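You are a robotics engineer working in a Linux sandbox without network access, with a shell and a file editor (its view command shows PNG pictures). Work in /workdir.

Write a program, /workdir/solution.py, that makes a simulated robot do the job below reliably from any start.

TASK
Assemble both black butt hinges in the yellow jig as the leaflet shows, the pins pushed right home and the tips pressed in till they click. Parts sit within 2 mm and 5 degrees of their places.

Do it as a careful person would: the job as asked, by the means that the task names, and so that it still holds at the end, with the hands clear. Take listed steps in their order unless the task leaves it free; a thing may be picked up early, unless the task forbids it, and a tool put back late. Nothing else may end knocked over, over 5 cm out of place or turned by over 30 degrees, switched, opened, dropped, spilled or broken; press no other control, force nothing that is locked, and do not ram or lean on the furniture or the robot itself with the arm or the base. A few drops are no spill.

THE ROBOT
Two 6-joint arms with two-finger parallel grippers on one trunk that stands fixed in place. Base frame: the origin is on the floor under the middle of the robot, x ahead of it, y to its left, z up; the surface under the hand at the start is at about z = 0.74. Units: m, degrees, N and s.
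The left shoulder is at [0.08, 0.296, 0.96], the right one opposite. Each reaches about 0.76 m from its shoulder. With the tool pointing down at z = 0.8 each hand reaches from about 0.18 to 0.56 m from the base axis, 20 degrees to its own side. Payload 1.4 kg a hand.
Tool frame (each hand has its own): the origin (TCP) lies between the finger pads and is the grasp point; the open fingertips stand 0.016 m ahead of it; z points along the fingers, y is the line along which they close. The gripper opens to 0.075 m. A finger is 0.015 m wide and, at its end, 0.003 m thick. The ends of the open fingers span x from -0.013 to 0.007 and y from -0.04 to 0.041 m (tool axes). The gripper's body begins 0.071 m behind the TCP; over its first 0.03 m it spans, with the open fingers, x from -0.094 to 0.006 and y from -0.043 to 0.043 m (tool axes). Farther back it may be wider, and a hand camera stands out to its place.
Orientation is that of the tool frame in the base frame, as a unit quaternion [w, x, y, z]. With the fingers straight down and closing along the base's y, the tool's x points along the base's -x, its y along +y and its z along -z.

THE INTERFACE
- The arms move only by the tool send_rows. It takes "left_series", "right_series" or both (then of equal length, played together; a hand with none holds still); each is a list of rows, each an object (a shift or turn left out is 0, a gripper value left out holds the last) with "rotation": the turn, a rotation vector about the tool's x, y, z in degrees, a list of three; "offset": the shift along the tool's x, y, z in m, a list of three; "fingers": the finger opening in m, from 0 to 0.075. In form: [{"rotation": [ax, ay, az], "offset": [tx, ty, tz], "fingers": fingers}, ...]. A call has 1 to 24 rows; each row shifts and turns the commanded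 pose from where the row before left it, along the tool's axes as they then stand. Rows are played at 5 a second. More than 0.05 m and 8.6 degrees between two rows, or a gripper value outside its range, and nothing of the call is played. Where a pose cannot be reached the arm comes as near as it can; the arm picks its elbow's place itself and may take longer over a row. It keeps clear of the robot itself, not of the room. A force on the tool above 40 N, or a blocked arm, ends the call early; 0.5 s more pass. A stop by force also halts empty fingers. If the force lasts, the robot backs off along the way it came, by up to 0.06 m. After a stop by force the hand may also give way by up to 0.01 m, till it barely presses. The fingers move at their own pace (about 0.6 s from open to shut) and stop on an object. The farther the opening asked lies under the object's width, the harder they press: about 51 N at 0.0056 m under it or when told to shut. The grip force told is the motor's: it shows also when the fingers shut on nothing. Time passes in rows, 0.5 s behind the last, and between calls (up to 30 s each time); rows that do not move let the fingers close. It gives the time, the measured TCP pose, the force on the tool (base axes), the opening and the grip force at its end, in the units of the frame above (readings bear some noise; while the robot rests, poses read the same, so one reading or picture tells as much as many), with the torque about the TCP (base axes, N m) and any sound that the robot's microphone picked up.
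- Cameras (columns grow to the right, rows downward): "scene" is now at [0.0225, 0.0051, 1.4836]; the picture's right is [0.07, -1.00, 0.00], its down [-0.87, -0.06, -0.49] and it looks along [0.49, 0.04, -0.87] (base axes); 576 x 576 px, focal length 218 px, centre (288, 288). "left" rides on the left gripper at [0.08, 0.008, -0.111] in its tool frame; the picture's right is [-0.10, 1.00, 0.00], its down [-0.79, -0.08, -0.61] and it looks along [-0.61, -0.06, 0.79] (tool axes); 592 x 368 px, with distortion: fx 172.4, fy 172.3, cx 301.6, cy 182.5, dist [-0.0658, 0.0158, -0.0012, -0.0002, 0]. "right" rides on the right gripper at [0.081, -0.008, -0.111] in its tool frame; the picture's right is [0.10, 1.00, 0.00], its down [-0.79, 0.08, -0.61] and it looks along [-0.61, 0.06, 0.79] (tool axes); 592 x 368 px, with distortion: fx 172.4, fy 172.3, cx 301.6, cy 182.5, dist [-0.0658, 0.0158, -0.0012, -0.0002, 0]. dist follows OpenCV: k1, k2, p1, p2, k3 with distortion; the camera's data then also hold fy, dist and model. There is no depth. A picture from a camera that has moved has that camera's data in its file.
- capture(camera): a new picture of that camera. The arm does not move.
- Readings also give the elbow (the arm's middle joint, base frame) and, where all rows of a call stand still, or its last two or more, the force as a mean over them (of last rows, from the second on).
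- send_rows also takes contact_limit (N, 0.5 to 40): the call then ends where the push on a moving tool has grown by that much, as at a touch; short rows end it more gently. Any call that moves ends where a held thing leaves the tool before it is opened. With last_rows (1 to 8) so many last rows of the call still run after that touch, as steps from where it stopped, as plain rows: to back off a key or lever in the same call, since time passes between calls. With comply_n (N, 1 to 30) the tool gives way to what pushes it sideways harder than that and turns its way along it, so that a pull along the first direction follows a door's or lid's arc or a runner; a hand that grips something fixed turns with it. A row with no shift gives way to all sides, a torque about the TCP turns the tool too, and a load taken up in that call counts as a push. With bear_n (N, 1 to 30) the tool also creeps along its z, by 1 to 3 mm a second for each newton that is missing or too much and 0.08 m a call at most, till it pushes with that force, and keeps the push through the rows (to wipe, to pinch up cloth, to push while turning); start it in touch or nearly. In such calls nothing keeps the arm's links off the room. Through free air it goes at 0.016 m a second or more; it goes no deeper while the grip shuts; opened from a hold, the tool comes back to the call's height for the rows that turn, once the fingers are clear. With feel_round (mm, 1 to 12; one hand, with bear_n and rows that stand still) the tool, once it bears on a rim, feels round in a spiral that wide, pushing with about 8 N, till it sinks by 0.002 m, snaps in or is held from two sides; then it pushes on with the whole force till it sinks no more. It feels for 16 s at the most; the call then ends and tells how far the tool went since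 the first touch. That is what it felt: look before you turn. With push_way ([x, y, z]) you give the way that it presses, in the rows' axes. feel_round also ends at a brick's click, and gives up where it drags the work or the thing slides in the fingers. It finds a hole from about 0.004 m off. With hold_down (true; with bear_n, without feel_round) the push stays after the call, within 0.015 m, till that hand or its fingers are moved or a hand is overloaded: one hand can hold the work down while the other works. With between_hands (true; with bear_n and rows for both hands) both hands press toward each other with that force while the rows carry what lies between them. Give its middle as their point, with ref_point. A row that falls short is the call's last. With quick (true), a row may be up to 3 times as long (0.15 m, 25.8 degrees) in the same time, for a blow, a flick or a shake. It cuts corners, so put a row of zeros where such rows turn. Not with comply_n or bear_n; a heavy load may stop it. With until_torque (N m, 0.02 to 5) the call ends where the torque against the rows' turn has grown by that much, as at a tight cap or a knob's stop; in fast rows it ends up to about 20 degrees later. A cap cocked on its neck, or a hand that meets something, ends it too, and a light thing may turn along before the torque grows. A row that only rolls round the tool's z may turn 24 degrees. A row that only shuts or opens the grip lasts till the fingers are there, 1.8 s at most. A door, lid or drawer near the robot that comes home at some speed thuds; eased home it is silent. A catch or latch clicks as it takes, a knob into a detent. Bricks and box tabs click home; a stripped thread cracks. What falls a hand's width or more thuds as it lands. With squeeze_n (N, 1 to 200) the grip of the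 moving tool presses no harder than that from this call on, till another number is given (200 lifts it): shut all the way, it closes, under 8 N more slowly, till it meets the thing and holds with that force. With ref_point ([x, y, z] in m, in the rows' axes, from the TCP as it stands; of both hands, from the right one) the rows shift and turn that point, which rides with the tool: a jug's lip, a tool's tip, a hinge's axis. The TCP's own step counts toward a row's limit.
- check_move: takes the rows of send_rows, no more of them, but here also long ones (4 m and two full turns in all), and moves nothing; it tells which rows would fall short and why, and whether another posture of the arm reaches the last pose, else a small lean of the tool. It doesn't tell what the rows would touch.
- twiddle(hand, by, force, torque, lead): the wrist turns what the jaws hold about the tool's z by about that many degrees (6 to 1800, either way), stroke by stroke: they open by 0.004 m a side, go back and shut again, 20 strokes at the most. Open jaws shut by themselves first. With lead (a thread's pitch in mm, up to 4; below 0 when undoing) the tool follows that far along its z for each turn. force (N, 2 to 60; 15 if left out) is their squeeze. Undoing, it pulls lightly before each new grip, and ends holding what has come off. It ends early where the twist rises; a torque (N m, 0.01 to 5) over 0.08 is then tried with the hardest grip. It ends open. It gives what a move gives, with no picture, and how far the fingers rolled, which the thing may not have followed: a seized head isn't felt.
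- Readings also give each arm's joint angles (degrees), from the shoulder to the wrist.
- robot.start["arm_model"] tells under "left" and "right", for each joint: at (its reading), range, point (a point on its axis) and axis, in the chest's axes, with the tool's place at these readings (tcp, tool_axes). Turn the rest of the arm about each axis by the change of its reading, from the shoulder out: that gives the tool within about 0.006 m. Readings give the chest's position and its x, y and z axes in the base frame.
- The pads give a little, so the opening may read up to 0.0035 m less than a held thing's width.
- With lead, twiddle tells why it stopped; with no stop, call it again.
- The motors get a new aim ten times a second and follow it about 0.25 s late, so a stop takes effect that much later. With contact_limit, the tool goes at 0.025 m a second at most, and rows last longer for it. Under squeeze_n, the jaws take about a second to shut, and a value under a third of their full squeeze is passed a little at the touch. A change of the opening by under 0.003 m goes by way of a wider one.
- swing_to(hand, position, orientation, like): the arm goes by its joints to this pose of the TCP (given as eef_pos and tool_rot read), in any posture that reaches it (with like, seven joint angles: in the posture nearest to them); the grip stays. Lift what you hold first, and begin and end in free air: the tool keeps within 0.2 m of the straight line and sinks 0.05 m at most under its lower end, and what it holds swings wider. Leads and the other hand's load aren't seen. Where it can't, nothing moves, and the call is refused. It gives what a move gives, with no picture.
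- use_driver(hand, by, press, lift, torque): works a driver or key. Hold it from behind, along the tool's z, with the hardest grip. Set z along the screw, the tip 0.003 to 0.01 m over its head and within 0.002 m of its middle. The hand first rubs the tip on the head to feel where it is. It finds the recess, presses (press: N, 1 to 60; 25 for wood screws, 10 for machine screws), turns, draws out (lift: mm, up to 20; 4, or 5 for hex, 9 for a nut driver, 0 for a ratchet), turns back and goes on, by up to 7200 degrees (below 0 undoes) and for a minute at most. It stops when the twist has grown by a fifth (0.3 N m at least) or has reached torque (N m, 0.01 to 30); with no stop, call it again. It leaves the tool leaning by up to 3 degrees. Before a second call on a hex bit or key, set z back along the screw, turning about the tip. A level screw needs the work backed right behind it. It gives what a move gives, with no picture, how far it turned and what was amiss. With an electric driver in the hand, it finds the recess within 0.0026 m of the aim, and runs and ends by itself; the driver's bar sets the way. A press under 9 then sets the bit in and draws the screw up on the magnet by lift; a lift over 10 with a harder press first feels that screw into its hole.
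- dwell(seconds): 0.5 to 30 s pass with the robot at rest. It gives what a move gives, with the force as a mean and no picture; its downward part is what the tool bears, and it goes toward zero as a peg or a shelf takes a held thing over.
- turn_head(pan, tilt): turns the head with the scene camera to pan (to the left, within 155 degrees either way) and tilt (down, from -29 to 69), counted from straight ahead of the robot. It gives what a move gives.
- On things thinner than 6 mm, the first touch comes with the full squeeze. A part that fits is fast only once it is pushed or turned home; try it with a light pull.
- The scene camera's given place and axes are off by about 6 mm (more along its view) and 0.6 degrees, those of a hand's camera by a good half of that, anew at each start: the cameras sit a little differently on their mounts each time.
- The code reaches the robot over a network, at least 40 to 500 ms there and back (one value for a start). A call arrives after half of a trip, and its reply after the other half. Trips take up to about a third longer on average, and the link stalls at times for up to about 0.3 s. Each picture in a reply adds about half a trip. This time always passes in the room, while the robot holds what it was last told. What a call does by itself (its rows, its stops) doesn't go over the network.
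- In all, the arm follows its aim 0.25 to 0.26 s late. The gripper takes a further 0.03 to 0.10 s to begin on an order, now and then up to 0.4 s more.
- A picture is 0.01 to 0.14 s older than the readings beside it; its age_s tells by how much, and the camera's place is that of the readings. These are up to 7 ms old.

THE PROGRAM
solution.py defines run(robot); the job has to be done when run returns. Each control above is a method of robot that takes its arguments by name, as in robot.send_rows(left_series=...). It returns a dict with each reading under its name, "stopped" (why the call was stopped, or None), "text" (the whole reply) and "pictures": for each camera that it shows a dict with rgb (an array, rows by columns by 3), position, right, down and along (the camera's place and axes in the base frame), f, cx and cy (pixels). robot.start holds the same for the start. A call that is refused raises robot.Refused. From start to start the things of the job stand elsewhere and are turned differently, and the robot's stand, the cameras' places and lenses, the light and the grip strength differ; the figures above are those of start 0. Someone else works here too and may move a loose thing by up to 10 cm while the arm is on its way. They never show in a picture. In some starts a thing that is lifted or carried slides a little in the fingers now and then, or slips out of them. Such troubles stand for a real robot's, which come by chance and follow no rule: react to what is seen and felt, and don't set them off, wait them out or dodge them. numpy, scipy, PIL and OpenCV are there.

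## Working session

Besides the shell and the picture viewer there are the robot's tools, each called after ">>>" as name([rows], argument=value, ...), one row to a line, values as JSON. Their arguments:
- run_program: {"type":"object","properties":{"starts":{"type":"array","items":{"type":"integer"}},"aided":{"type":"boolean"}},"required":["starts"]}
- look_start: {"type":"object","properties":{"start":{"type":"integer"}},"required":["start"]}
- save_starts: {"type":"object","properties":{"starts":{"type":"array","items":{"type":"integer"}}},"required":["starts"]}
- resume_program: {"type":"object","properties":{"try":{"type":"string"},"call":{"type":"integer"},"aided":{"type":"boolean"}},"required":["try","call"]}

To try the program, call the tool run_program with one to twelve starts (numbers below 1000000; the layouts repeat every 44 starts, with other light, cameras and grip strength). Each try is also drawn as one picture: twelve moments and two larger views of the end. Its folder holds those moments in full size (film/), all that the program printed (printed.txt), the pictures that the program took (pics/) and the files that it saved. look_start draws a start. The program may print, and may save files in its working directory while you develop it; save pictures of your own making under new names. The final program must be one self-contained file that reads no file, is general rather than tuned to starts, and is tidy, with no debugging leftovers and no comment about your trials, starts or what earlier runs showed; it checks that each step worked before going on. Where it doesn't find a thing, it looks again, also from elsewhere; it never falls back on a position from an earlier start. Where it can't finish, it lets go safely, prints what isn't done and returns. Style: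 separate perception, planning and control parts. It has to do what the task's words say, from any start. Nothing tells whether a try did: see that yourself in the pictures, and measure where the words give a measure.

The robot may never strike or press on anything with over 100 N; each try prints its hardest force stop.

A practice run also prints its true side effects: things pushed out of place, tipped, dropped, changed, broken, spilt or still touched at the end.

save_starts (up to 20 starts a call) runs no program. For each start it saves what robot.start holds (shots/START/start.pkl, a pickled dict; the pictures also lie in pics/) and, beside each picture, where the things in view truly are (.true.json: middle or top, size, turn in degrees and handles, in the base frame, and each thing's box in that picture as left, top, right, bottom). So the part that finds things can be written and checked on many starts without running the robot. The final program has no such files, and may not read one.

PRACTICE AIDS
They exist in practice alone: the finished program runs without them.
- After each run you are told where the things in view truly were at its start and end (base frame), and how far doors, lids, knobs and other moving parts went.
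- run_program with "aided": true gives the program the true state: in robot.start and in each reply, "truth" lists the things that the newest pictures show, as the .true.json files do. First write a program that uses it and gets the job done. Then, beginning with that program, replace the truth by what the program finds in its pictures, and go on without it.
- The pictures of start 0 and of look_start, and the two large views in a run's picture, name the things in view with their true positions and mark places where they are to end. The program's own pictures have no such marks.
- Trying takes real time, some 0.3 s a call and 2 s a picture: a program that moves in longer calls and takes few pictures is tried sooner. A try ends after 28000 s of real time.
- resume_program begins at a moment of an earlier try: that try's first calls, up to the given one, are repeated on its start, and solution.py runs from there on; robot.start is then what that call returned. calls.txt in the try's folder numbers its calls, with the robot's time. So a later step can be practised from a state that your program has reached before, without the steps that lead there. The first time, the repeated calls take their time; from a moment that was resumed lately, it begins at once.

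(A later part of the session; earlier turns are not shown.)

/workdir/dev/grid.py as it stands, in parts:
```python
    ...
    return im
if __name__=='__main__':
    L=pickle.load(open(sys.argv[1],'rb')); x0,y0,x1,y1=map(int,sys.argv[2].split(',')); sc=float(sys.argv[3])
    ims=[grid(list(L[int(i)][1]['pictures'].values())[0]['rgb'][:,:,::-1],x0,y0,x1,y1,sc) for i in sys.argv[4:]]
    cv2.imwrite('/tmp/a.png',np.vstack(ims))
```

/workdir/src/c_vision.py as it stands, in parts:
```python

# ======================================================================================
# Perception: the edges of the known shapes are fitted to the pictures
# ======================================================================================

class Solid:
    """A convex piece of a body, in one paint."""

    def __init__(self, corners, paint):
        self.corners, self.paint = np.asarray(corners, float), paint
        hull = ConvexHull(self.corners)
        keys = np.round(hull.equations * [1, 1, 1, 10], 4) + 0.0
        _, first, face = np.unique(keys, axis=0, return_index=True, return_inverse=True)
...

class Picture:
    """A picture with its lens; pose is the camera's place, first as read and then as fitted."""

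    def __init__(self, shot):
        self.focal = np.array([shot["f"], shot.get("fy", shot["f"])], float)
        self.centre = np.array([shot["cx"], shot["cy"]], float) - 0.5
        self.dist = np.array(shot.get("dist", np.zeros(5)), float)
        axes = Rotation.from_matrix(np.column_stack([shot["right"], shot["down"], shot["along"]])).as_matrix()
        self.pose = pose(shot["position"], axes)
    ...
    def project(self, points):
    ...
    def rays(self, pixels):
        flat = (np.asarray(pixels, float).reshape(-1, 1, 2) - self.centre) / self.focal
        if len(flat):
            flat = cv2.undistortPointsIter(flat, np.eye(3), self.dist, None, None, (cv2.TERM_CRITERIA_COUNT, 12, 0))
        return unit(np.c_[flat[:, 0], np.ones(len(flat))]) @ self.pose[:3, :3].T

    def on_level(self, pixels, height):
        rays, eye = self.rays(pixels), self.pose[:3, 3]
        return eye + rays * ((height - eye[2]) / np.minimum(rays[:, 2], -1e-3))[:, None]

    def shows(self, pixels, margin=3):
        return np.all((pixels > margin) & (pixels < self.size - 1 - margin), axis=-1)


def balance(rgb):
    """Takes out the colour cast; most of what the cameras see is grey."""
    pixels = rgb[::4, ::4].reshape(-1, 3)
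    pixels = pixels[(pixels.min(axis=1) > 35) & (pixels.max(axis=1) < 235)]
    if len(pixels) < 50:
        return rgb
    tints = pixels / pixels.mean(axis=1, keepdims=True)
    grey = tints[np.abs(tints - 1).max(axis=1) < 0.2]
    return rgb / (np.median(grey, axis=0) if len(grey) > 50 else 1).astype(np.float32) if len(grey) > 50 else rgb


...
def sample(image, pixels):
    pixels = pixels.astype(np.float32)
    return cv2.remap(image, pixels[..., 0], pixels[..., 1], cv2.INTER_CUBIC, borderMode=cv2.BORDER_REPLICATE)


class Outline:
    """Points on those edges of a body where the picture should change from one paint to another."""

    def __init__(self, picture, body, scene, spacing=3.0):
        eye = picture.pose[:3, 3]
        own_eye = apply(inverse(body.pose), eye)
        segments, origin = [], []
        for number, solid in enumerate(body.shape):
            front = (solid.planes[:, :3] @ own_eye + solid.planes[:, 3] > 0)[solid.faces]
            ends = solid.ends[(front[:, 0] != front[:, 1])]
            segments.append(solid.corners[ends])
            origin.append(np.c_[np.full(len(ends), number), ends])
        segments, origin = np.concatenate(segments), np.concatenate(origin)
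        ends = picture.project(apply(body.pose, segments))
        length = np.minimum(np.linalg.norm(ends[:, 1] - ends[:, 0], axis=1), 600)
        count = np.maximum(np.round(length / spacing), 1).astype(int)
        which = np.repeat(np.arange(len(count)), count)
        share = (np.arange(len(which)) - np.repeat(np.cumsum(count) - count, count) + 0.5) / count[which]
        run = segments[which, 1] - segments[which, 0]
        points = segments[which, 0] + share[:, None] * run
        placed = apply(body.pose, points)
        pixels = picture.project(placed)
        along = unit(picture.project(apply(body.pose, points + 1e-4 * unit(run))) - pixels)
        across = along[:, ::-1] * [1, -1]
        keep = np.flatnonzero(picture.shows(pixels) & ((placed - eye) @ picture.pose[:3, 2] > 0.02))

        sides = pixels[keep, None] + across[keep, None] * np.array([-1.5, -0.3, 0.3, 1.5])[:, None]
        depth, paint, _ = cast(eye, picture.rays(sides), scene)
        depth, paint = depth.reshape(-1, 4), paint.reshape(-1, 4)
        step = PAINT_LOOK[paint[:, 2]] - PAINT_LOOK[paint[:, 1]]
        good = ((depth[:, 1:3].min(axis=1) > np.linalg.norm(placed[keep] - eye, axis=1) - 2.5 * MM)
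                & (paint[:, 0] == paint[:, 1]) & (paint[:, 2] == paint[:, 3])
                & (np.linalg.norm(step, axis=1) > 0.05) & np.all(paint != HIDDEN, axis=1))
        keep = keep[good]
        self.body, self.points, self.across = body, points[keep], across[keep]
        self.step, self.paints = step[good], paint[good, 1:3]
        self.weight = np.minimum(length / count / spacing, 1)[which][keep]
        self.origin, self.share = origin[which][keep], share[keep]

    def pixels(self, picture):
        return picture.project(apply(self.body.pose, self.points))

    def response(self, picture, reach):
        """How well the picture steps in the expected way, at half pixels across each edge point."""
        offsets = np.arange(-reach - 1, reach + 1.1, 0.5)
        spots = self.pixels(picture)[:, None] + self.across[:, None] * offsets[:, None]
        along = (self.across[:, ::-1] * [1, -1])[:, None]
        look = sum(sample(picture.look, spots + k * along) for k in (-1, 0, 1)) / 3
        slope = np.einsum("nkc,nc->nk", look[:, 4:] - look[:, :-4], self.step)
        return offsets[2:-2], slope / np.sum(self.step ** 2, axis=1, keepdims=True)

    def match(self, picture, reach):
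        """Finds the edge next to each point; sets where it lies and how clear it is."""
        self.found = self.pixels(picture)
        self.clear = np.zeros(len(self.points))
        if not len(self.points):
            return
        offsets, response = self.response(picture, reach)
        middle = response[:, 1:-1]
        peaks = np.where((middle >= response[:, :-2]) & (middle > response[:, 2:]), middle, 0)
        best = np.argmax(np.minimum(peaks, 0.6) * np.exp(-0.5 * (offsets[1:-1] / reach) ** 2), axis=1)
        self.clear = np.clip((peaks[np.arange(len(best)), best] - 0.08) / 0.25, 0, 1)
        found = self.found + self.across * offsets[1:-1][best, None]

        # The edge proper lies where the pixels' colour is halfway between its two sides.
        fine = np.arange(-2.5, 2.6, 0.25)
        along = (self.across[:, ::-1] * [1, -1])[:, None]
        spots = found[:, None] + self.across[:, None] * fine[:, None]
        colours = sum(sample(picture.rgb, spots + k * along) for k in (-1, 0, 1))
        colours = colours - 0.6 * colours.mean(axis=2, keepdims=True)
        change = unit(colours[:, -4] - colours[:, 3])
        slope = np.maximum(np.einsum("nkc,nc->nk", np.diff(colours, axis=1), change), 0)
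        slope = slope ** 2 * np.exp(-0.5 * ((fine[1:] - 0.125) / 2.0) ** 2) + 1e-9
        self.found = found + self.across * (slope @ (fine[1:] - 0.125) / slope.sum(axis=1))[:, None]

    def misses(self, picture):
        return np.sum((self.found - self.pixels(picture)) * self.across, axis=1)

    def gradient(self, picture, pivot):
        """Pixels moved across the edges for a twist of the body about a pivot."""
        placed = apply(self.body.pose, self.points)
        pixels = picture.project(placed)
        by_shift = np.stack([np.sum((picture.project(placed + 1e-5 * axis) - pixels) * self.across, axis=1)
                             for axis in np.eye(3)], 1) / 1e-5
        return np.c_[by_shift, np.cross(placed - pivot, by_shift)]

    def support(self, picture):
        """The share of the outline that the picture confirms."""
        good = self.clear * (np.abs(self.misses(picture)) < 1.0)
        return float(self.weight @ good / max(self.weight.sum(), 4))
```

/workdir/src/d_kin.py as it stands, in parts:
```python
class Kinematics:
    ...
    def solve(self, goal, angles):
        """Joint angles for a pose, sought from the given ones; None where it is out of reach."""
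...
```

```bash
cd /workdir; cat > src/a_base.py <<'E'
"""Assembles two butt hinges in their jig: for each nest two leaves, then the pin, then the tip.

The parts of this file, in order:
  geometry    rigid motions, and the shapes of the jig, the holders, the parts and the hand
  perception  the shapes are searched for in the pictures, and their edges fitted to them
  planning    the arm's kinematics and errors, and the choice of grips and viewpoints
  control     the moves of one arm
  the job     the steps of the leaflet, each with its check
"""
import itertools

import cv2
import numpy as np
from scipy.spatial import ConvexHull
from scipy.spatial.transform import Rotation

MM = 0.001
DEG = np.pi / 180
X, Y, Z = np.eye(3)


class Trouble(Exception):
    """A step did not go as planned."""


# ======================================================================================
# Geometry: rigid motions (4 x 4 matrices; a twist is a shift followed by a rotation vector)
# ======================================================================================

def unit(v):
    v = np.asarray(v, float)
    return v / np.maximum(np.linalg.norm(v, axis=-1, keepdims=True), 1e-12)


def rot(vector):
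    return cv2.Rodrigues(np.asarray(vector, float))[0]


def rot_vector(matrix):
    return Rotation.from_matrix(matrix).as_rotvec()


def pose(position=(0, 0, 0), axes=None):
    out = np.eye(4)
    out[:3, 3] = position
    if axes is not None:
        out[:3, :3] = axes
    return out


def inverse(a):
    return pose(-a[:3, :3].T @ a[:3, 3], a[:3, :3].T)


def apply(a, points):
    return np.asarray(points, float) @ a[:3, :3].T + a[:3, 3]


def shifted(a, shift):
    return pose(a[:3, 3] + shift, a[:3, :3])


def twisted(a, twist):
    """The pose shifted, and turned about its own origin, along the outer axes."""
    return pose(a[:3, 3] + twist[:3], rot(twist[3:]) @ a[:3, :3])


def turned_about(a, point, vector):
    return pose(point, rot(vector)) @ shifted(a, -np.asarray(point))


def twist_between(a, b):
    return np.r_[b[:3, 3] - a[:3, 3], rot_vector(b[:3, :3] @ a[:3, :3].T)]


def heading(a):
    return np.arctan2(a[1, 0], a[0, 0])


def spread(shifts, turns, axes=np.eye(3)):
    """Root of a twist's covariance, from its deviations in mm and degrees along the given axes."""
    return np.kron(np.eye(2), axes) * np.r_[np.ones(3) * shifts * MM, np.ones(3) * turns * DEG]
E
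cat > src/b_shapes.py <<'E'


# ======================================================================================
# Geometry: the shapes, made of convex pieces (sizes in mm; a hinge's axis runs along y)
# ======================================================================================

TABLE_Z = 0.74
TABLE, YELLOW, STEEL, BLACK, WOOD, BRASS, HIDDEN = range(7)

KNUCKLE_RADIUS = 6.5 * MM
KNUCKLE_PITCH = 20.2 * MM
HINGE_HALF_LENGTH = 49.9 * MM
PLATE_THICKNESS = 3 * MM
HEAD_LENGTH = 16.5 * MM
PIN_LENGTH = 92 * MM
STEM_LENGTH = 6.5 * MM
NESTS = np.array([(55.3, 0, 30.4), (-65.0, 0, 30.4)]) * MM      # hinge axes in the jig, far nest first

# A finger's outline as its camera sees it, in tool axes; y counts outward from the gap.
FINGER_OUTLINE = np.array([(-36.9, 1.25, -20), (-6.3, -0.25, 13.85), (5.15, 0.15, 15.8), (5.9, 2.75, 16),
                           (6.15, 7.6, -11.7), (6.55, 22.35, -48)]) * MM


class Solid:
    """A convex piece of a body, in one paint."""

    def __init__(self, corners, paint):
        self.corners, self.paint = np.asarray(corners, float) * MM, paint
        hull = ConvexHull(self.corners)
        keys = np.round(hull.equations * [1, 1, 1, 10], 4) + 0.0
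        _, first, face = np.unique(keys, axis=0, return_index=True, return_inverse=True)
        face = face.ravel()
        self.planes = hull.equations[first]
        edges = np.array([(*np.delete(hull.simplices[i], k), face[i], face[j])
                          for i, around in enumerate(hull.neighbors) for k, j in enumerate(around)
                          if face[i] < face[j]])
        self.ends, self.faces = edges[:, :2], edges[:, 2:]
        self.centre = (self.corners.min(0) + self.corners.max(0)) / 2
        self.radius = np.linalg.norm(self.corners - self.centre, axis=1).max()

    def hit(self, eyes, rays):
        """Which rays meet the solid, and how far from their eyes."""
        to_centre = self.centre - eyes
        along = np.sum(rays * to_centre, axis=1)
        near = np.flatnonzero((np.sum(to_centre ** 2, axis=1) - along ** 2 < self.radius ** 2)
                              & (along > -self.radius))
        slope = rays[near] @ self.planes[:, :3].T
        slope[slope == 0] = 1e-12
        reach = -self.heights(eyes[near] if len(eyes) > 1 else eyes) / slope
        enter = np.where(slope < 0, reach, 0).max(axis=1)
        met = enter < np.where(slope > 0, reach, np.inf).min(axis=1)
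        return near[met], enter[met]

    def heights(self, points):
        """How far the points lie outside each face."""
        return points @ self.planes[:, :3].T + self.planes[:, 3]


class Body:
    """A rigid thing and where it is thought to be."""

    def __init__(self, name, shape, place):
        self.name, self.shape, self.pose = name, shape, place

    def at(self, place):
        return Body(self.name, self.shape, place)

    def corners(self):
        return apply(self.pose, np.concatenate([solid.corners for solid in self.shape]))

    def centre(self):
        corners = self.corners()
        return (corners.min(0) + corners.max(0)) / 2

    def distances(self, points):
        """About how far the points lie from the body; below zero inside it."""
        own = apply(inverse(self.pose), points)
        return np.min([solid.heights(own).max(axis=1) for solid in self.shape], axis=0)


def cast(eyes, rays, bodies):
    """Depth and paint of what each ray meets first; the table lies behind all."""
    eyes = np.atleast_2d(eyes)
    depth = np.where(rays[:, 2] < 0, (TABLE_Z - eyes[:, 2]) / np.minimum(rays[:, 2], -1e-9), np.inf)
    paint = np.full(len(rays), TABLE)
    for body in bodies:
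        own_eyes, own_rays = apply(inverse(body.pose), eyes), rays @ body.pose[:3, :3]
        for solid in body.shape:
            met, reach = solid.hit(own_eyes, own_rays)
            front = reach < depth[met]
            depth[met[front]], paint[met[front]] = reach[front], solid.paint
    return depth, paint


def box(xs, ys, zs, paint):
    return Solid(list(itertools.product(xs, ys, zs)), paint)


def round_piece(profile, paint):
    """A piece turned about y, from (y, radius) pairs."""
    angles = (np.arange(20) + 0.5) * np.pi / 10
    return Solid([(1.006 * r * np.cos(a), y, 1.006 * r * np.sin(a)) for y, r in profile for a in angles], paint)


def bolt(x, y, radius, zs, sides):
    angles = np.arange(sides) * 2 * np.pi / sides
    return Solid([(x + radius * np.cos(a), y + radius * np.sin(a), z) for z in zs for a in angles], BLACK)


def board(half_x, half_y):
    """The wooden foot of a holder, screwed down at two corners."""
    return [box((-half_x, half_x), (-half_y, half_y), (0, 7.45), WOOD),
            *(bolt(s * (half_x - 7.5), -s * (half_y - 7.6), 4.4, (7.45, 8.45), 12) for s in (-1, 1))]


def jig_shape():
    def wall(thickness, foot, top):
        return [(0, foot), (0, top - 4), (4, top), (thickness - 0.7, top), (thickness, top - 0.7), (thickness, foot)]

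    shape = [box((-119.6, 119.6), (-85.3, 85.3), (0, 7.6), YELLOW)]
    shape += [bolt(x, y, 6, (7.6, 12.7), 6) for x in (-108.2, 108.2) for y in (-75.2, 75.2)]
    for middle, side in itertools.product((60.3, -60.0), (-1, 1)):
        shape.append(box((middle - 48.6, middle + 48.6), (side * 17.2, side * 50.5), (7.6, 23.9), YELLOW))
        for end, length in ((1, 33.2), (-1, 23.1)):
            shape.append(Solid([(middle + end * (42 + out), side * y, z)
                                for out, z in wall(7.1, 23.9, 31.45) for y in (19.2, 49.9)], STEEL))
            shape.append(Solid([(middle + end * x, side * (50.4 + out), z)
                                for out, z in wall(7.6, 7.6, 32.35) for x in (49.2 - length, 49.2)], STEEL))
    return shape


def tray_shape():
    return board(84.7, 134.5) + [box((-71.5, 66), (middle + side * 18.8, middle + side * 44.2), (7.45, 18), WOOD)
                                 for middle in (-67, 67) for side in (-1, 1)]


def pin_rack_shape():
    return board(44.7, 65.7) + [box((x - 4, x + 4), (y - 4, y + 4), (7.45, 21.3), WOOD)
                                for x in (-24, 24) for y in (-30, 38)]


def tip_rack_shape():
    return board(21.6, 54.7) + [box((-4, 4), (y - 7, y + 7), (7.45, 17), WOOD) for y in (-28, 28)]


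def leaf_shape(plate, knuckles):
    return [box(plate, (-49.75, 49.75), (-6.4, -3.55), BLACK),
            *(round_piece([(20.2 * k - 9.6, 6.4), (20.2 * k + 9.6, 6.4)], BLACK) for k in knuckles)]


def button_shape(way, length, radius, taper):
    """A pin or a tip: its origin is at the shoulder, and its shank runs the given way along y."""
    return [round_piece([(0, 6.2), (-way * 13.1, 6.2), (-way * 15.5, 5.1), (-way * 16.6, 2.0)], BRASS),
            round_piece([(0, radius), (way * (length - taper), radius), (way * length, 1.3)], BRASS)]


def hand_shape(gap, margin=0.0):
    """The fingers and the gripper's body, grown by a margin."""
    def section(z, back, inner, outer, side):
        return [(x, side * (gap / 2 / MM + y), z) for x in (back - 1.4 * margin, 6.1 + margin)
                for y in (inner - margin, outer + margin)]

    levels = [(16 + margin, -4.4, 0, 2.8), (-11.7, -29.4, 0.9, 7.6), (-66, -78, 2.5, 30)]
    fingers = [Solid(section(*low, side) + section(*high, side), HIDDEN)
               for side in (-1, 1) for low, high in zip(levels, levels[1:])]
    return fingers + [box((-100, 12), (-60, 60), (-200, -56), HIDDEN)]


JIG, TRAY, PIN_RACK, TIP_RACK = "jig", "leaf tray", "pin rack", "tip rack"
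LEAF3, LEAF2, PIN, TIP = "three-knuckle leaf", "two-knuckle leaf", "pin", "tip"
SHAPES = {JIG: jig_shape(), TRAY: tray_shape(), PIN_RACK: pin_rack_shape(), TIP_RACK: tip_rack_shape(),
          LEAF3: leaf_shape((7.3, 45.75), (-2, 0, 2)), LEAF2: leaf_shape((-35.95, -7.3), (-1, 1)),
          PIN: button_shape(1, 91.5, 2.6, 5), TIP: button_shape(-1, 6, 2.7, 2.3)}


def body_of(name, place):
    return Body(name, SHAPES[name], place)
E
python3 - <<'E'
import re
s=open('/workdir/src/c_vision.py').read()
i=s.index('class Picture:')
s='''

# ======================================================================================
# Perception: pictures, and the edges of the known shapes in them
# ======================================================================================

# Lightness and warmth of each paint, against the table's.
PAINT_LOOK = np.array([(0, 0), (0.03, 0.68), (0, 0.08), (-0.14, -0.03), (0, 0.33), (0.06, 0.62), (0, 0)])


'''+s[i:]
s=s.replace('''    if len(pixels) < 50:
        return rgb
    tints = pixels / pixels.mean(axis=1, keepdims=True)
    grey = tints[np.abs(tints - 1).max(axis=1) < 0.2]
    return rgb / (np.median(grey, axis=0) if len(grey) > 50 else 1).astype(np.float32) if len(grey) > 50 else rgb
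''','''    tints = pixels / pixels.mean(axis=1, keepdims=True)
    grey = tints[np.abs(tints - 1).max(axis=1, initial=0) < 0.2]
    return rgb / np.median(grey, axis=0) if len(grey) > 50 else rgb
''')
s=s.replace('''        segments, origin = [], []
        for number, solid in enumerate(body.shape):
            front = (solid.planes[:, :3] @ own_eye + solid.planes[:, 3] > 0)[solid.faces]
            ends = solid.ends[(front[:, 0] != front[:, 1])]
            segments.append(solid.corners[ends])
            origin.append(np.c_[np.full(len(ends), number), ends])
        segments, origin = np.concatenate(segments), np.concatenate(origin)
''','''        segments = []
        for solid in body.shape:
            front = (solid.heights(own_eye) > 0)[solid.faces]
            segments.append(solid.corners[solid.ends[front[:, 0] != front[:, 1]]])
        segments = np.concatenate(segments)
''')
s=s.replace("depth, paint, _ = cast(","depth, paint = cast(").replace("        self.origin, self.share = origin[which][keep], share[keep]\n","")
open('/workdir/src/c_vision_new.py','w').write(s)
E
mkdir -p dev/old; cp src/c_vision.py dev/old/; mv src/c_vision_new.py src/c_vision.py; git init -q . 2>/dev/null; echo ok
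```

```text
ok
```

```bash
cd /workdir; cat > src/d_fit.py <<'E'


# ======================================================================================
# Perception: fitting the camera's pose and the parts' poses to a picture
# ======================================================================================

class Unknown:
    """A body whose pose a fit may change, by a twist about a pivot with a known spread."""

    def __init__(self, body, root, pivot=None, held=False):
        self.body, self.root, self.held = body, root, held
        self.mean = body.pose
        self.pivot = body.pose[:3, 3] if pivot is None else pivot
        self.steps = np.zeros(6)

    def motion(self):
        twist = self.root @ self.steps
        return shifted(turned_about(pose(), self.pivot, twist[3:]), twist[:3])


def lying(body, shift=1.5, turn=1.5):
    """A part that lies flat and may have moved by about so many mm and degrees."""
    return Unknown(body, spread(np.array([shift, shift, 0.05]), np.array([0.03, 0.03, turn])))


class View:
    """One picture, with the hand (or head) that took it."""

    def __init__(self, picture, carrier, mount, scene):
        self.picture, self.carrier, self.mount = picture, carrier, mount
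        self.scene = scene + [carrier.body]
        self.unknowns, self.outlines = [], {}
        self.covariance = carrier.root @ carrier.root.T
        self.update()

    def update(self):
        carried = self.carrier.motion()
        self.carrier.body.pose = carried @ self.carrier.mean
        self.picture.pose = self.carrier.body.pose @ self.mount
        for unknown in self.unknowns:
            unknown.body.pose = (carried if unknown.held else pose()) @ unknown.motion() @ unknown.mean

    def slopes(self, outline, unknown):
        """Pixels that the outline moves across itself for each step of an unknown."""
        pivot = apply(unknown.body.pose @ inverse(unknown.mean), unknown.pivot)
        slopes = outline.gradient(self.picture, pivot) @ unknown.root
        return -slopes if unknown is self.carrier else slopes

    def search(self, unknown, bodies):
        """Tries many poses of an unknown, so that the fit begins at the right edges."""
        outlines = [Outline(self.picture, body, self.scene, 4.0) for body in bodies]
        outlines = [outline for outline in outlines if len(outline.points)]
        if not outlines:
            return
        slopes = np.concatenate([self.slopes(outline, unknown) for outline in outlines])
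        blur = np.percentile(np.linalg.norm(slopes, axis=1), 80)
        if blur < 0.8:
            return
        reach = int(min(4 * blur + 2, 45))
        response = np.concatenate([np.clip(outline.response(self.picture, reach)[1], 0, 0.5) * outline.weight[:, None]
                                   for outline in outlines]).astype(np.float32)
        random = np.random.default_rng(len(slopes))
        mean, scatter = np.zeros(6), 1.5 * np.eye(6)
        for width in np.geomspace(np.clip(0.6 * blur, 1.2, 6), 1.2, 5):
            smooth = np.pad(cv2.GaussianBlur(response, (0, 0), sigmaX=width, sigmaY=0.01), ((0, 0), (1, 1)))
            trials = random.multivariate_normal(mean, scatter, 1500)
            cells = np.clip((2 * (trials @ slopes.T + reach) + 1.5).astype(int), 0, smooth.shape[1] - 1)
            scores = (smooth[np.arange(len(slopes)), cells].sum(axis=1)
                      - 0.1 * np.sum((trials + unknown.steps) ** 2, axis=1))
            best = trials[np.argsort(-scores)[:50]]
            mean, scatter = best.mean(axis=0), 1.5 * np.cov(best.T)
        unknown.steps = unknown.steps + best[0]
        self.update()

    def refine(self, bodies, reaches):
        """Least squares on the edges of the bodies, for the camera and all unknowns together."""
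        unknowns = [self.carrier] + self.unknowns
        for reach in reaches:
            self.outlines = {body: Outline(self.picture, body, self.scene) for body in bodies}
            for outline in self.outlines.values():
                outline.match(self.picture, reach)
            for _ in range(3):
                normal = np.eye(6 * len(unknowns))
                pull = -np.concatenate([unknown.steps for unknown in unknowns])
                for body, outline in self.outlines.items():
                    own = [unknown for unknown in unknowns if unknown.body is body]
                    moving = own if own and own[0].held else own + [self.carrier]
                    rows = np.hstack([self.slopes(outline, unknown) if unknown in moving
                                      else np.zeros((len(outline.points), 6)) for unknown in unknowns])
                    misses = outline.misses(self.picture)
                    weights = outline.weight * outline.clear / ((0.3 * reach) ** 2 + misses ** 2)
                    normal += rows.T @ (rows * weights[:, None])
                    pull += rows.T @ (weights * misses)
                for unknown, step in zip(unknowns, np.linalg.solve(normal, pull).reshape(-1, 6)):
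                    unknown.steps = unknown.steps + step
                self.update()
            self.covariance = self.carrier.root @ np.linalg.inv(normal)[:6, :6] @ self.carrier.root.T

    def register(self, anchors):
        """Finds the camera's true pose from bodies whose poses are known."""
        self.search(self.carrier, anchors)
        self.refine(anchors, (4, 3, 2))

    def measure(self, anchors, unknowns):
        """Finds the poses of parts in a registered picture."""
        self.unknowns = unknowns
        for unknown in unknowns:
            self.search(unknown, [unknown.body])
        self.refine(anchors + [unknown.body for unknown in unknowns], (3, 2, 2))

    def support(self, body):
        return self.outlines[body].support(self.picture)


def calibrate(mount, shots):
    """Where a camera truly sits on its hand, from the fingers' outline in (picture, gap) pairs."""
    shares = np.concatenate([k + (np.arange(count) + 0.5) / count for k, count in enumerate((16, 3, 2, 8, 12))])

    def outline(gap, ahead=0.0):
        one = np.stack([np.interp(shares + ahead, np.arange(6), column) for column in FINGER_OUTLINE.T], 1)
        return np.r_[one + gap / 2 * Y, (one + gap / 2 * Y) * [1, -1, 1]]

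    shifts = np.array(list(itertools.product(np.arange(-12, 12.1, 1.2), repeat=3))) * MM
    scores = -0.05 * np.sum((shifts / (4 * MM)) ** 2, axis=1)
    for picture, gap in shots:
        picture.pose = mount
        light = np.log(picture.rgb + 10)
        edges = np.linalg.norm(np.dstack([cv2.Sobel(light, -1, *way) / 8 for way in ((1, 0), (0, 1))]), axis=2)
        edges = cv2.GaussianBlur(np.minimum(edges, 0.1), (0, 0), 0.8)
        scores = scores + sample(edges, picture.project(outline(gap) - shifts[:, None])).sum(axis=1)

    root = spread(3.5, 0.35)
    steps = np.linalg.solve(root, np.r_[shifts[np.argmax(scores)], 0, 0, 0])
    confirmed = []
    for reach in (3, 2, 2, 1.5, 1.5):
        normal, pull, confirmed = np.eye(6), -steps, []
        for picture, gap in shots:
            picture.pose = twisted(mount, root @ steps)
            points = outline(gap)
            pixels = picture.project(points)
            across = unit(picture.project(outline(gap, 0.01)) - pixels)[:, ::-1] * [1, -1]
            offsets = np.arange(-reach - 0.75, reach + 0.8, 0.25)
            light = np.log(np.maximum(profiles(picture.rgb, pixels, across, offsets), 0) + 10)
            contrast, offsets = np.linalg.norm(light[:, 6:] - light[:, :-6], axis=2), offsets[3:-3]
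            best = np.argmax(np.minimum(contrast, 0.3 + 0.05 * contrast) * np.exp(-0.5 * (offsets / reach) ** 2), axis=1)
            misses = offsets[best] + edge_offsets(picture.rgb, pixels + across * offsets[best, None], across)
            clear = np.clip((contrast[np.arange(len(best)), best] - 0.08) / 0.2, 0, 1)
            rows = -edge_slopes(picture, points, across, picture.pose[:3, 3]) @ root
            weights = clear / ((0.25 * reach) ** 2 + misses ** 2)
            normal += rows.T @ (rows * weights[:, None])
            pull = pull + rows.T @ (weights * misses)
            confirmed.append(clear * (np.abs(misses) < 0.6))
        steps = steps + np.linalg.solve(normal, pull)
    if np.max(confirmed, axis=0).mean() < 0.6:
        raise Trouble("a hand camera does not show its fingers clearly")
    return twisted(mount, root @ steps)


# ======================================================================================
# Perception: searching a picture for a kind of thing
# ======================================================================================

def ramp(value, low, high):
    return np.clip((value - low) / (high - low), 0, 1)


def evidence(picture, paint):
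    """For each pixel, how much it looks like the paint."""
    light, warmth = picture.look[..., 0], picture.look[..., 1]
    if paint == WOOD:
        return ramp(warmth, 0.1, 0.22) * ramp(warmth, 0.6, 0.5)
    if paint == BLACK:
        around = cv2.morphologyEx(cv2.medianBlur(light, 5), cv2.MORPH_CLOSE, np.ones((91, 91), np.uint8))
        return ramp(around - light, 0.03, 0.1) * ramp(warmth, 0.2, 0.08)
    return ramp(warmth, 0.42, 0.55)


def top_view(shape, turn, cell, size):
    image = np.zeros((size, size), np.uint8)
    for solid in shape:
        corners = (solid.corners @ rot(turn * Z).T)[:, :2] / cell + size // 2
        cv2.fillConvexPoly(image, cv2.convexHull(np.round(16 * corners[:, ::-1]).astype(np.int32)), 255, cv2.LINE_AA, 4)
    return image.astype(np.float32) / 255


def likely_places(picture, field, shape, level, middle, span, turns, cell, count):
    """Poses at which the shape, seen from above, covers the most evidence and has the least around it."""
    steps = np.arange(-span, span, cell)
    grid = np.stack(np.broadcast_arrays(middle[0] + steps[:, None], middle[1] + steps, level), -1)
    pixels = picture.project(grid)
    flat = sample(field.astype(np.float32), pixels) * picture.shows(pixels, 0)
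    extent = np.abs(np.concatenate([solid.corners for solid in shape])[:, :2]).max(axis=0)
    size = 2 * int(np.linalg.norm(extent) / cell) + 11
    scores = []
    for turn in turns:
        inside = top_view(shape, turn, cell, size)
        ring = cv2.dilate(inside, np.ones((7, 7), np.uint8)) - inside
        scores.append(cv2.filter2D(flat, -1, inside / inside.sum() - 0.7 * ring / ring.sum(),
                                   borderType=cv2.BORDER_CONSTANT))
    scores, best_turn = np.max(scores, axis=0), np.argmax(scores, axis=0)
    places = []
    for _ in range(count):
        at = np.unravel_index(np.argmax(scores), scores.shape)
        if scores[at] < 0.2:
            break
        places.append(pose(grid[at], rot(turns[best_turn[at]] * Z)))
        scores[np.linalg.norm(grid - grid[at], axis=-1) < 12 * MM] = 0
    return places


def find_fixtures(picture):
    """The jig and the three holders, from a picture of the head camera."""
    fixtures = {}
    head = Unknown(Body("head", [], picture.pose), np.zeros((6, 6)))
    rows, columns = np.indices(picture.rgb.shape[:2])
    ground = picture.on_level(np.c_[columns.ravel(), rows.ravel()], TABLE_Z + 7 * MM)
    free = np.ones(rows.shape, bool)
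    for name, paint in ((JIG, YELLOW), (TRAY, WOOD), (PIN_RACK, WOOD), (TIP_RACK, WOOD)):
        found = []
        for place in likely_places(picture, evidence(picture, paint) * free, SHAPES[name][:1], TABLE_Z + 10 * MM,
                                   (0.4, 0.0), 0.7, np.arange(-30, 31, 5) * DEG, 4 * MM, 3):
            body = body_of(name, shifted(place, -10 * MM * Z))
            view = View(picture, head, pose(), [*fixtures.values(), body])
            view.measure([], [lying(body, 6, 3)])
            found.append((view.support(body), body))
        support, body = max(found, key=lambda pair: pair[0], default=(0, None))
        if support < 0.4:
            raise Trouble(f"the {name} is not to be seen")
        fixtures[name] = body
        free &= (body.distances(ground) > 25 * MM).reshape(free.shape)
    return fixtures


def laid_down(name, place, fixtures):
    """The part at that spot of the table, at the height at which it would rest there."""
    if name in (PIN, TIP):
        rack, height = (fixtures[PIN_RACK], 24.3 * MM) if name == PIN else (fixtures[TIP_RACK], 23.3 * MM)
        middle = body_of(name, place).centre()
        posts = apply(rack.pose, [solid.centre for solid in rack.shape[3:]])
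        along = np.abs((posts - middle) @ rack.pose[:3, :2])
        if np.any(np.all(along < (7 * MM, 45 * MM if name == PIN else 12 * MM), axis=1)):
            return body_of(name, shifted(place, (TABLE_Z + height - place[2, 3]) * Z))
    low, high = SHAPES[name][0].corners.min(axis=0), SHAPES[name][0].corners.max(axis=0)
    probes = apply(place, low + (high - low) * np.array(list(itertools.product((0.2, 0.8), np.linspace(0.1, 0.9, 9), (0,)))))
    probes[:, 2] = TABLE_Z + 0.1
    ground = TABLE_Z + 0.1 - np.percentile(cast(probes, np.tile(-Z, (len(probes), 1)), fixtures.values())[0], 15)
    return body_of(name, shifted(place, (ground + KNUCKLE_RADIUS - place[2, 3]) * Z))


def find_parts(view, names, fixtures, middle, level):
    """The loose parts of these kinds that a registered picture from above shows."""
    picture = view.picture
    rows, columns = np.mgrid[1:picture.size[1]:3, 1:picture.size[0]:3]
    paints = cast(picture.pose[:3, 3], picture.rays(np.c_[columns.ravel(), rows.ravel()]), view.scene)[1]
    paints = cv2.resize(paints.reshape(rows.shape).astype(np.uint8), tuple(picture.size), interpolation=cv2.INTER_NEAREST)
    found = []
    for name in names:
        paint = SHAPES[name][0].paint
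        alike = np.isin(paints, (HIDDEN, BLACK) if paint == BLACK else (HIDDEN, YELLOW, BRASS)).astype(np.uint8)
        field = evidence(picture, paint) * (1 - cv2.dilate(alike, np.ones((3, 3), np.uint8)))
        for place in likely_places(picture, field, SHAPES[name], level, middle, 0.22,
                                   np.arange(0, 360, 6) * DEG, 2 * MM, 6):
            seen = picture.project(body_of(name, place).centre())
            body = laid_down(name, place, fixtures)
            shift = picture.on_level(seen, body.pose[2, 3] - 3 * MM)[0] - body_of(name, place).centre()
            body = laid_down(name, shifted(place, shift), fixtures)
            steady = Unknown(view.carrier.body, np.zeros((6, 6)))
            trial = View(picture, steady, view.mount, view.scene[:-1] + [body])
            trial.measure([], [lying(body, 3, 3 if name != TIP else 10)])
            outline = trial.outlines[body]
            if trial.support(body) > 0.55:
                found.append((outline.weight.sum() * (2 * trial.support(body) - 1), body))
    parts = []
    for _, body in sorted(found, key=lambda pair: -pair[0]):
        inner = np.array([apply(body.pose, solid.centre) for solid in body.shape])
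        if all(other.distances(inner).min() > 3 * MM for other in parts):
            parts.append(body)
    return parts
E
python3 - <<'E'
s=open('/workdir/src/c_vision.py').read()
s=s.replace('''class Outline:''','''def profiles(image, pixels, across, offsets):
    """The image along a short line across each edge point, smoothed a little along the edge."""
    spots = pixels[:, None] + across[:, None] * offsets[:, None]
    along = (across[:, ::-1] * [1, -1])[:, None]
    return sum(sample(image, spots + k * along) for k in (-1, 0, 1)) / 3


def edge_offsets(rgb, pixels, across):
    """How far across from each point the colour is halfway between the edge's two sides."""
    offsets = np.arange(-2.5, 2.6, 0.25)
    colours = profiles(rgb, pixels, across, offsets)
    colours = colours - 0.6 * colours.mean(axis=2, keepdims=True)
    change = unit(colours[:, -4] - colours[:, 3])
    middles = offsets[1:] - 0.125
    slope = np.maximum(np.einsum("nkc,nc->nk", np.diff(colours, axis=1), change), 0)
    slope = slope ** 2 * np.exp(-0.5 * (middles / 2.0) ** 2) + 1e-9
    return slope @ middles / slope.sum(axis=1)


def edge_slopes(picture, points, across, pivot):
    """Pixels that edge points move across their edges, for a twist about a pivot."""
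    pixels = picture.project(points)
    by_shift = np.stack([np.sum((picture.project(points + 1e-5 * axis) - pixels) * across, axis=1)
                         for axis in np.eye(3)], 1) / 1e-5
    return np.c_[by_shift, np.cross(points - pivot, by_shift)]


class Outline:''')
s=s.replace('''        spots = self.pixels(picture)[:, None] + self.across[:, None] * offsets[:, None]
        along = (self.across[:, ::-1] * [1, -1])[:, None]
        look = sum(sample(picture.look, spots + k * along) for k in (-1, 0, 1)) / 3
''','''        look = profiles(picture.look, self.pixels(picture), self.across, offsets)
''')
i=s.index('\n        # The edge proper lies'); j=s.index('    def misses')
s=s[:i]+'''        self.found = found + self.across * edge_offsets(picture.rgb, found, self.across)[:, None]

'''+s[j:]
i=s.index('        """Pixels moved across the edges for a twist'); j=s.index('    def support')
s=s[:i]+'''        return edge_slopes(picture, apply(self.body.pose, self.points), self.across, pivot)

'''+s[j:]
open('/workdir/src/c_vision.py','w').write(s)
E
cat > dev/lib.py <<'E'
import pickle, glob, os, sys, time, json
import numpy as np, cv2
PARTS=['a_base','b_shapes','c_vision','d_fit','e_plan','f_control','g_job']
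def source(parts=None):
    return ''.join(open(f'/workdir/src/{p}.py').read() for p in (parts or PARTS) if os.path.exists(f'/workdir/src/{p}.py'))
def load_src(parts=None):
    src=source(parts); open('/tmp/_src.py','w').write(src)
    g={'__name__':'src'}; exec(compile(src,'/tmp/_src.py','exec'),g); return g
def overlay(pic,outs,sc=3,crop=None,found=True,rot=True):
    im=(255*(np.clip(pic.rgb,0,255)/255.)**0.75).astype(np.uint8)[:,:,::-1]
    outs=[o for o in outs if len(o.points)]
    pts=np.concatenate([o.pixels(pic) for o in outs]) if outs else np.zeros((0,2))
    if crop is None:
        if len(pts): crop=(max(int(pts[:,0].min())-10,0),max(int(pts[:,1].min())-10,0),int(pts[:,0].max())+10,int(pts[:,1].max())+10)
        else: crop=(0,0,im.shape[1],im.shape[0])
    x0,y0,x1,y1=crop
    im=cv2.resize(np.ascontiguousarray(im[y0:y1,x0:x1]),None,fx=sc,fy=sc,interpolation=cv2.INTER_CUBIC)
    for o in outs:
        px=o.pixels(pic)
        for i,p in enumerate(px):
            P=(p-[x0,y0]+0.5)*sc-0.5; a=o.across[i][::-1]*[1,-1]*sc*0.6
            col=(0,255,255)
            if found and hasattr(o,'found'):
                m=abs(np.sum((o.found[i]-p)*o.across[i]))
                col=(0,0,255) if o.clear[i]<0.3 else ((0,255,0) if m<0.5 else ((255,255,0) if m<1 else (255,0,255)))
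            cv2.line(im,tuple(((P-a)*16).astype(int)),tuple(((P+a)*16).astype(int)),col,1,cv2.LINE_AA,4)
    return np.ascontiguousarray(im[::-1,::-1]) if rot else im
def tile(ims,W=1500,out='/tmp/a.png'):
    rows=[];cur=[]
    for im in ims:
        if cur and sum(i.shape[1] for i in cur)+im.shape[1]>W: rows.append(cur);cur=[]
        cur.append(im[:,:W])
    rows.append(cur); R=[]
    for r in rows:
        h=max(i.shape[0] for i in r); c=np.zeros((h,W,3),np.uint8); x=0
        for i in r: c[:i.shape[0],x:x+i.shape[1]]=i; x+=i.shape[1]
        R.append(c)
    cv2.imwrite(out,np.vstack(R))
def label(im,t):
    cv2.putText(im,str(t),(3,14),0,0.45,(0,0,0),3); cv2.putText(im,str(t),(3,14),0,0.45,(0,255,255),1); return im
U=np.array([1000]*3+[180/np.pi]*3)
np.set_printoptions(suppress=True,linewidth=200)
E
cat > /tmp/t.py <<'E'
import sys; sys.path.insert(0,'/workdir/dev')
from lib import *
globals().update({k:v for k,v in load_src(PARTS[:4]).items() if k[:2]!='__'})
ims=[]
for s in range(0,48):
    st=pickle.load(open(f'shots/{s}/start.pkl','rb')); t=time.time()
    p=Picture(st['pictures']['scene'])
    try:
        F=find_fixtures(p); j=F[JIG].pose[:3,3]
        print(s,round(time.time()-t,1),(j[:2]*1000).round(),[ (((b.pose[:3,3]-j)[:2]*1000).round().tolist(),round(heading(b.pose)/DEG,1)) for b in F.values()])
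    except Trouble as e: print(s,e)
E
python3 /tmp/t.py
```

```text
0 2.2 [446.  19.] [([0.0, 0.0], np.float64(0.0)), ([-1.0, 292.0], np.float64(2.8)), ([7.0, -330.0], np.float64(-0.0)), ([-138.0, 235.0], np.float64(1.3))]
1 2.0 [456. -74.] [([0.0, 0.0], np.float64(0.7)), ([3.0, 304.0], np.float64(0.6)), ([8.0, -338.0], np.float64(-0.2)), ([-138.0, 241.0], np.float64(0.9))]
2 the jig is not to be seen
3 3.3 [464.  25.] [([0.0, 0.0], np.float64(0.2)), ([4.0, 299.0], np.float64(-0.0)), ([5.0, -332.0], np.float64(-0.2)), ([-136.0, 238.0], np.float64(-0.4))]
4 2.3 [454.  77.] [([0.0, 0.0], np.float64(-0.4)), ([6.0, 298.0], np.float64(-0.6)), ([-0.0, -328.0], np.float64(-2.2)), ([-134.0, 238.0], np.float64(0.6))]
5 the leaf tray is not to be seen
6 2.1 [508.  27.] [([0.0, 0.0], np.float64(0.0)), ([5.0, 302.0], np.float64(-0.3)), ([4.0, -333.0], np.float64(-0.3)), ([-136.0, 241.0], np.float64(-1.2))]
7 the pin rack is not to be seen
8 the pin rack is not to be seen
9 the pin rack is not to be seen
10 the leaf tray is not to be seen
11 2.2 [456. -22.] [([0.0, 0.0], np.float64(0.4)), ([1.0, 298.0], np.float64(0.7)), ([7.0, -331.0], np.float64(0.8)), ([-139.0, 237.0], np.float64(-0.5))]
12 2.0 [401. -68.] [([0.0, 0.0], np.float64(0.3)), ([3.0, 306.0], np.float64(0.3)), ([6.0, -336.0], np.float64(-0.4)), ([-139.0, 242.0], np.float64(0.3))]
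13 2.1 [550. -22.] [([0.0, 0.0], np.float64(0.2)), ([4.0, 301.0], np.float64(-0.3)), ([3.0, -335.0], np.float64(-1.3)), ([-136.0, 242.0], np.float64(-0.5))]
14 2.2 [462. -64.] [([0.0, 0.0], np.float64(0.3)), ([3.0, 304.0], np.float64(0.1)), ([6.0, -332.0], np.float64(0.0)), ([-137.0, 241.0], np.float64(0.4))]
15 2.1 [457. -27.] [([0.0, 0.0], np.float64(-0.3)), ([6.0, 298.0], np.float64(0.1)), ([5.0, -332.0], np.float64(-0.2)), ([-134.0, 239.0], np.float64(0.3))]
16 the jig is not to be seen
17 2.6 [ 545. -114.] [([0.0, 0.0], np.float64(0.8)), ([2.0, 301.0], np.float64(0.4)), ([5.0, -332.0], np.float64(0.1)), ([-137.0, 239.0], np.float64(-0.2))]
18 2.2 [450. -33.] [([0.0, 0.0], np.float64(-0.5)), ([4.0, 296.0], np.float64(-0.1)), ([3.0, -333.0], np.float64(-0.1)), ([-136.0, 238.0], np.float64(-0.7))]
19 2.2 [444.  35.] [([0.0, 0.0], np.float64(-0.6)), ([6.0, 257.0], np.float64(-0.6)), ([0.0, -328.0], np.float64(-1.2)), ([-135.0, 243.0], np.float64(-0.4))]
20 2.2 [441. -22.] [([0.0, 0.0], np.float64(-0.4)), ([7.0, 299.0], np.float64(-0.9)), ([2.0, -328.0], np.float64(-0.1)), ([-133.0, 240.0], np.float64(-0.3))]
21 the jig is not to be seen
22 2.0 [449.  78.] [([0.0, 0.0], np.float64(0.7)), ([1.0, 301.0], np.float64(0.6)), ([8.0, -333.0], np.float64(0.5)), ([-139.0, 238.0], np.float64(0.5))]
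23 the pin rack is not to be seen
24 2.0 [503. -79.] [([0.0, 0.0], np.float64(-0.4)), ([5.0, 293.0], np.float64(-0.3)), ([1.0, -325.0], np.float64(-0.1)), ([-133.0, 236.0], np.float64(0.3))]
25 2.0 [548. -69.] [([0.0, 0.0], np.float64(-0.9)), ([7.0, 269.0], np.float64(-0.8)), ([-1.0, -325.0], np.float64(-0.4)), ([-132.0, 241.0], np.float64(-1.5))]
26 2.0 [541.  26.] [([0.0, 0.0], np.float64(-0.7)), ([5.0, 289.0], np.float64(-0.4)), ([1.0, -322.0], np.float64(0.8)), ([-134.0, 234.0], np.float64(-0.4))]
27 1.9 [440.  20.] [([0.0, 0.0], np.float64(-0.0)), ([-2.0, 294.0], np.float64(1.8)), ([8.0, -330.0], np.float64(1.5)), ([-139.0, 235.0], np.float64(1.1))]
28 2.0 [442.  76.] [([0.0, 0.0], np.float64(-0.4)), ([5.0, 295.0], np.float64(-0.5)), ([2.0, -327.0], np.float64(-0.2)), ([-134.0, 238.0], np.float64(0.5))]
29 2.0 [543. -66.] [([0.0, 0.0], np.float64(0.2)), ([3.0, 295.0], np.float64(0.2)), ([4.0, -325.0], np.float64(-3.1)), ([-135.0, 236.0], np.float64(0.1))]
30 the jig is not to be seen
31 the leaf tray is not to be seen
32 2.0 [443. -19.] [([0.0, 0.0], np.float64(0.0)), ([4.0, 296.0], np.float64(-0.2)), ([4.0, -329.0], np.float64(0.1)), ([-135.0, 237.0], np.float64(0.6))]
33 the pin rack is not to be seen
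34 2.1 [400.  28.] [([0.0, 0.0], np.float64(0.2)), ([4.0, 300.0], np.float64(0.1)), ([4.0, -329.0], np.float64(0.1)), ([-136.0, 238.0], np.float64(-0.0))]
35 2.1 [400. -61.] [([0.0, 0.0], np.float64(-0.1)), ([7.0, 303.0], np.float64(-0.1)), ([3.0, -333.0], np.float64(-0.7)), ([-134.0, 242.0], np.float64(-0.5))]
36 2.0 [448. -71.] [([0.0, 0.0], np.float64(-0.4)), ([6.0, 298.0], np.float64(-0.2)), ([2.0, -329.0], np.float64(-0.5)), ([-134.0, 237.0], np.float64(-0.4))]
37 the leaf tray is not to be seen
38 the jig is not to be seen
39 2.1 [ 410. -111.] [([0.0, 0.0], np.float64(0.0)), ([5.0, 300.0], np.float64(-0.0)), ([5.0, -331.0], np.float64(-0.3)), ([-135.0, 239.0], np.float64(-0.5))]
40 2.2 [ 444. -115.] [([0.0, 0.0], np.float64(-0.7)), ([7.0, 294.0], np.float64(-0.6)), ([-1.0, -328.0], np.float64(-0.7)), ([-133.0, 237.0], np.float64(-0.8))]
41 2.0 [554. -64.] [([0.0, 0.0], np.float64(-0.3)), ([4.0, 305.0], np.float64(0.0)), ([5.0, -335.0], np.float64(-0.5)), ([-137.0, 242.0], np.float64(-0.2))]
42 the jig is not to be seen
43 the leaf tray is not to be seen
44 2.2 [444.  35.] [([0.0, 0.0], np.float64(0.0)), ([6.0, 307.0], np.float64(-0.1)), ([4.0, -337.0], np.float64(-0.2)), ([-136.0, 243.0], np.float64(-0.2))]
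45 2.6 [445. -64.] [([0.0, 0.0], np.float64(0.1)), ([4.0, 298.0], np.float64(-0.0)), ([3.0, -329.0], np.float64(0.1)), ([-135.0, 238.0], np.float64(0.2))]
46 2.5 [448.  21.] [([0.0, 0.0], np.float64(1.1)), ([-2.0, 297.0], np.float64(1.0)), ([10.0, -334.0], np.float64(-0.5)), ([-141.0, 235.0], np.float64(1.7))]
47 2.3 [467.  35.] [([0.0, 0.0], np.float64(-0.4)), ([5.0, 296.0], np.float64(-0.4)), ([2.0, -326.0], np.float64(-0.6)), ([-135.0, 236.0], np.float64(-0.3))]
```

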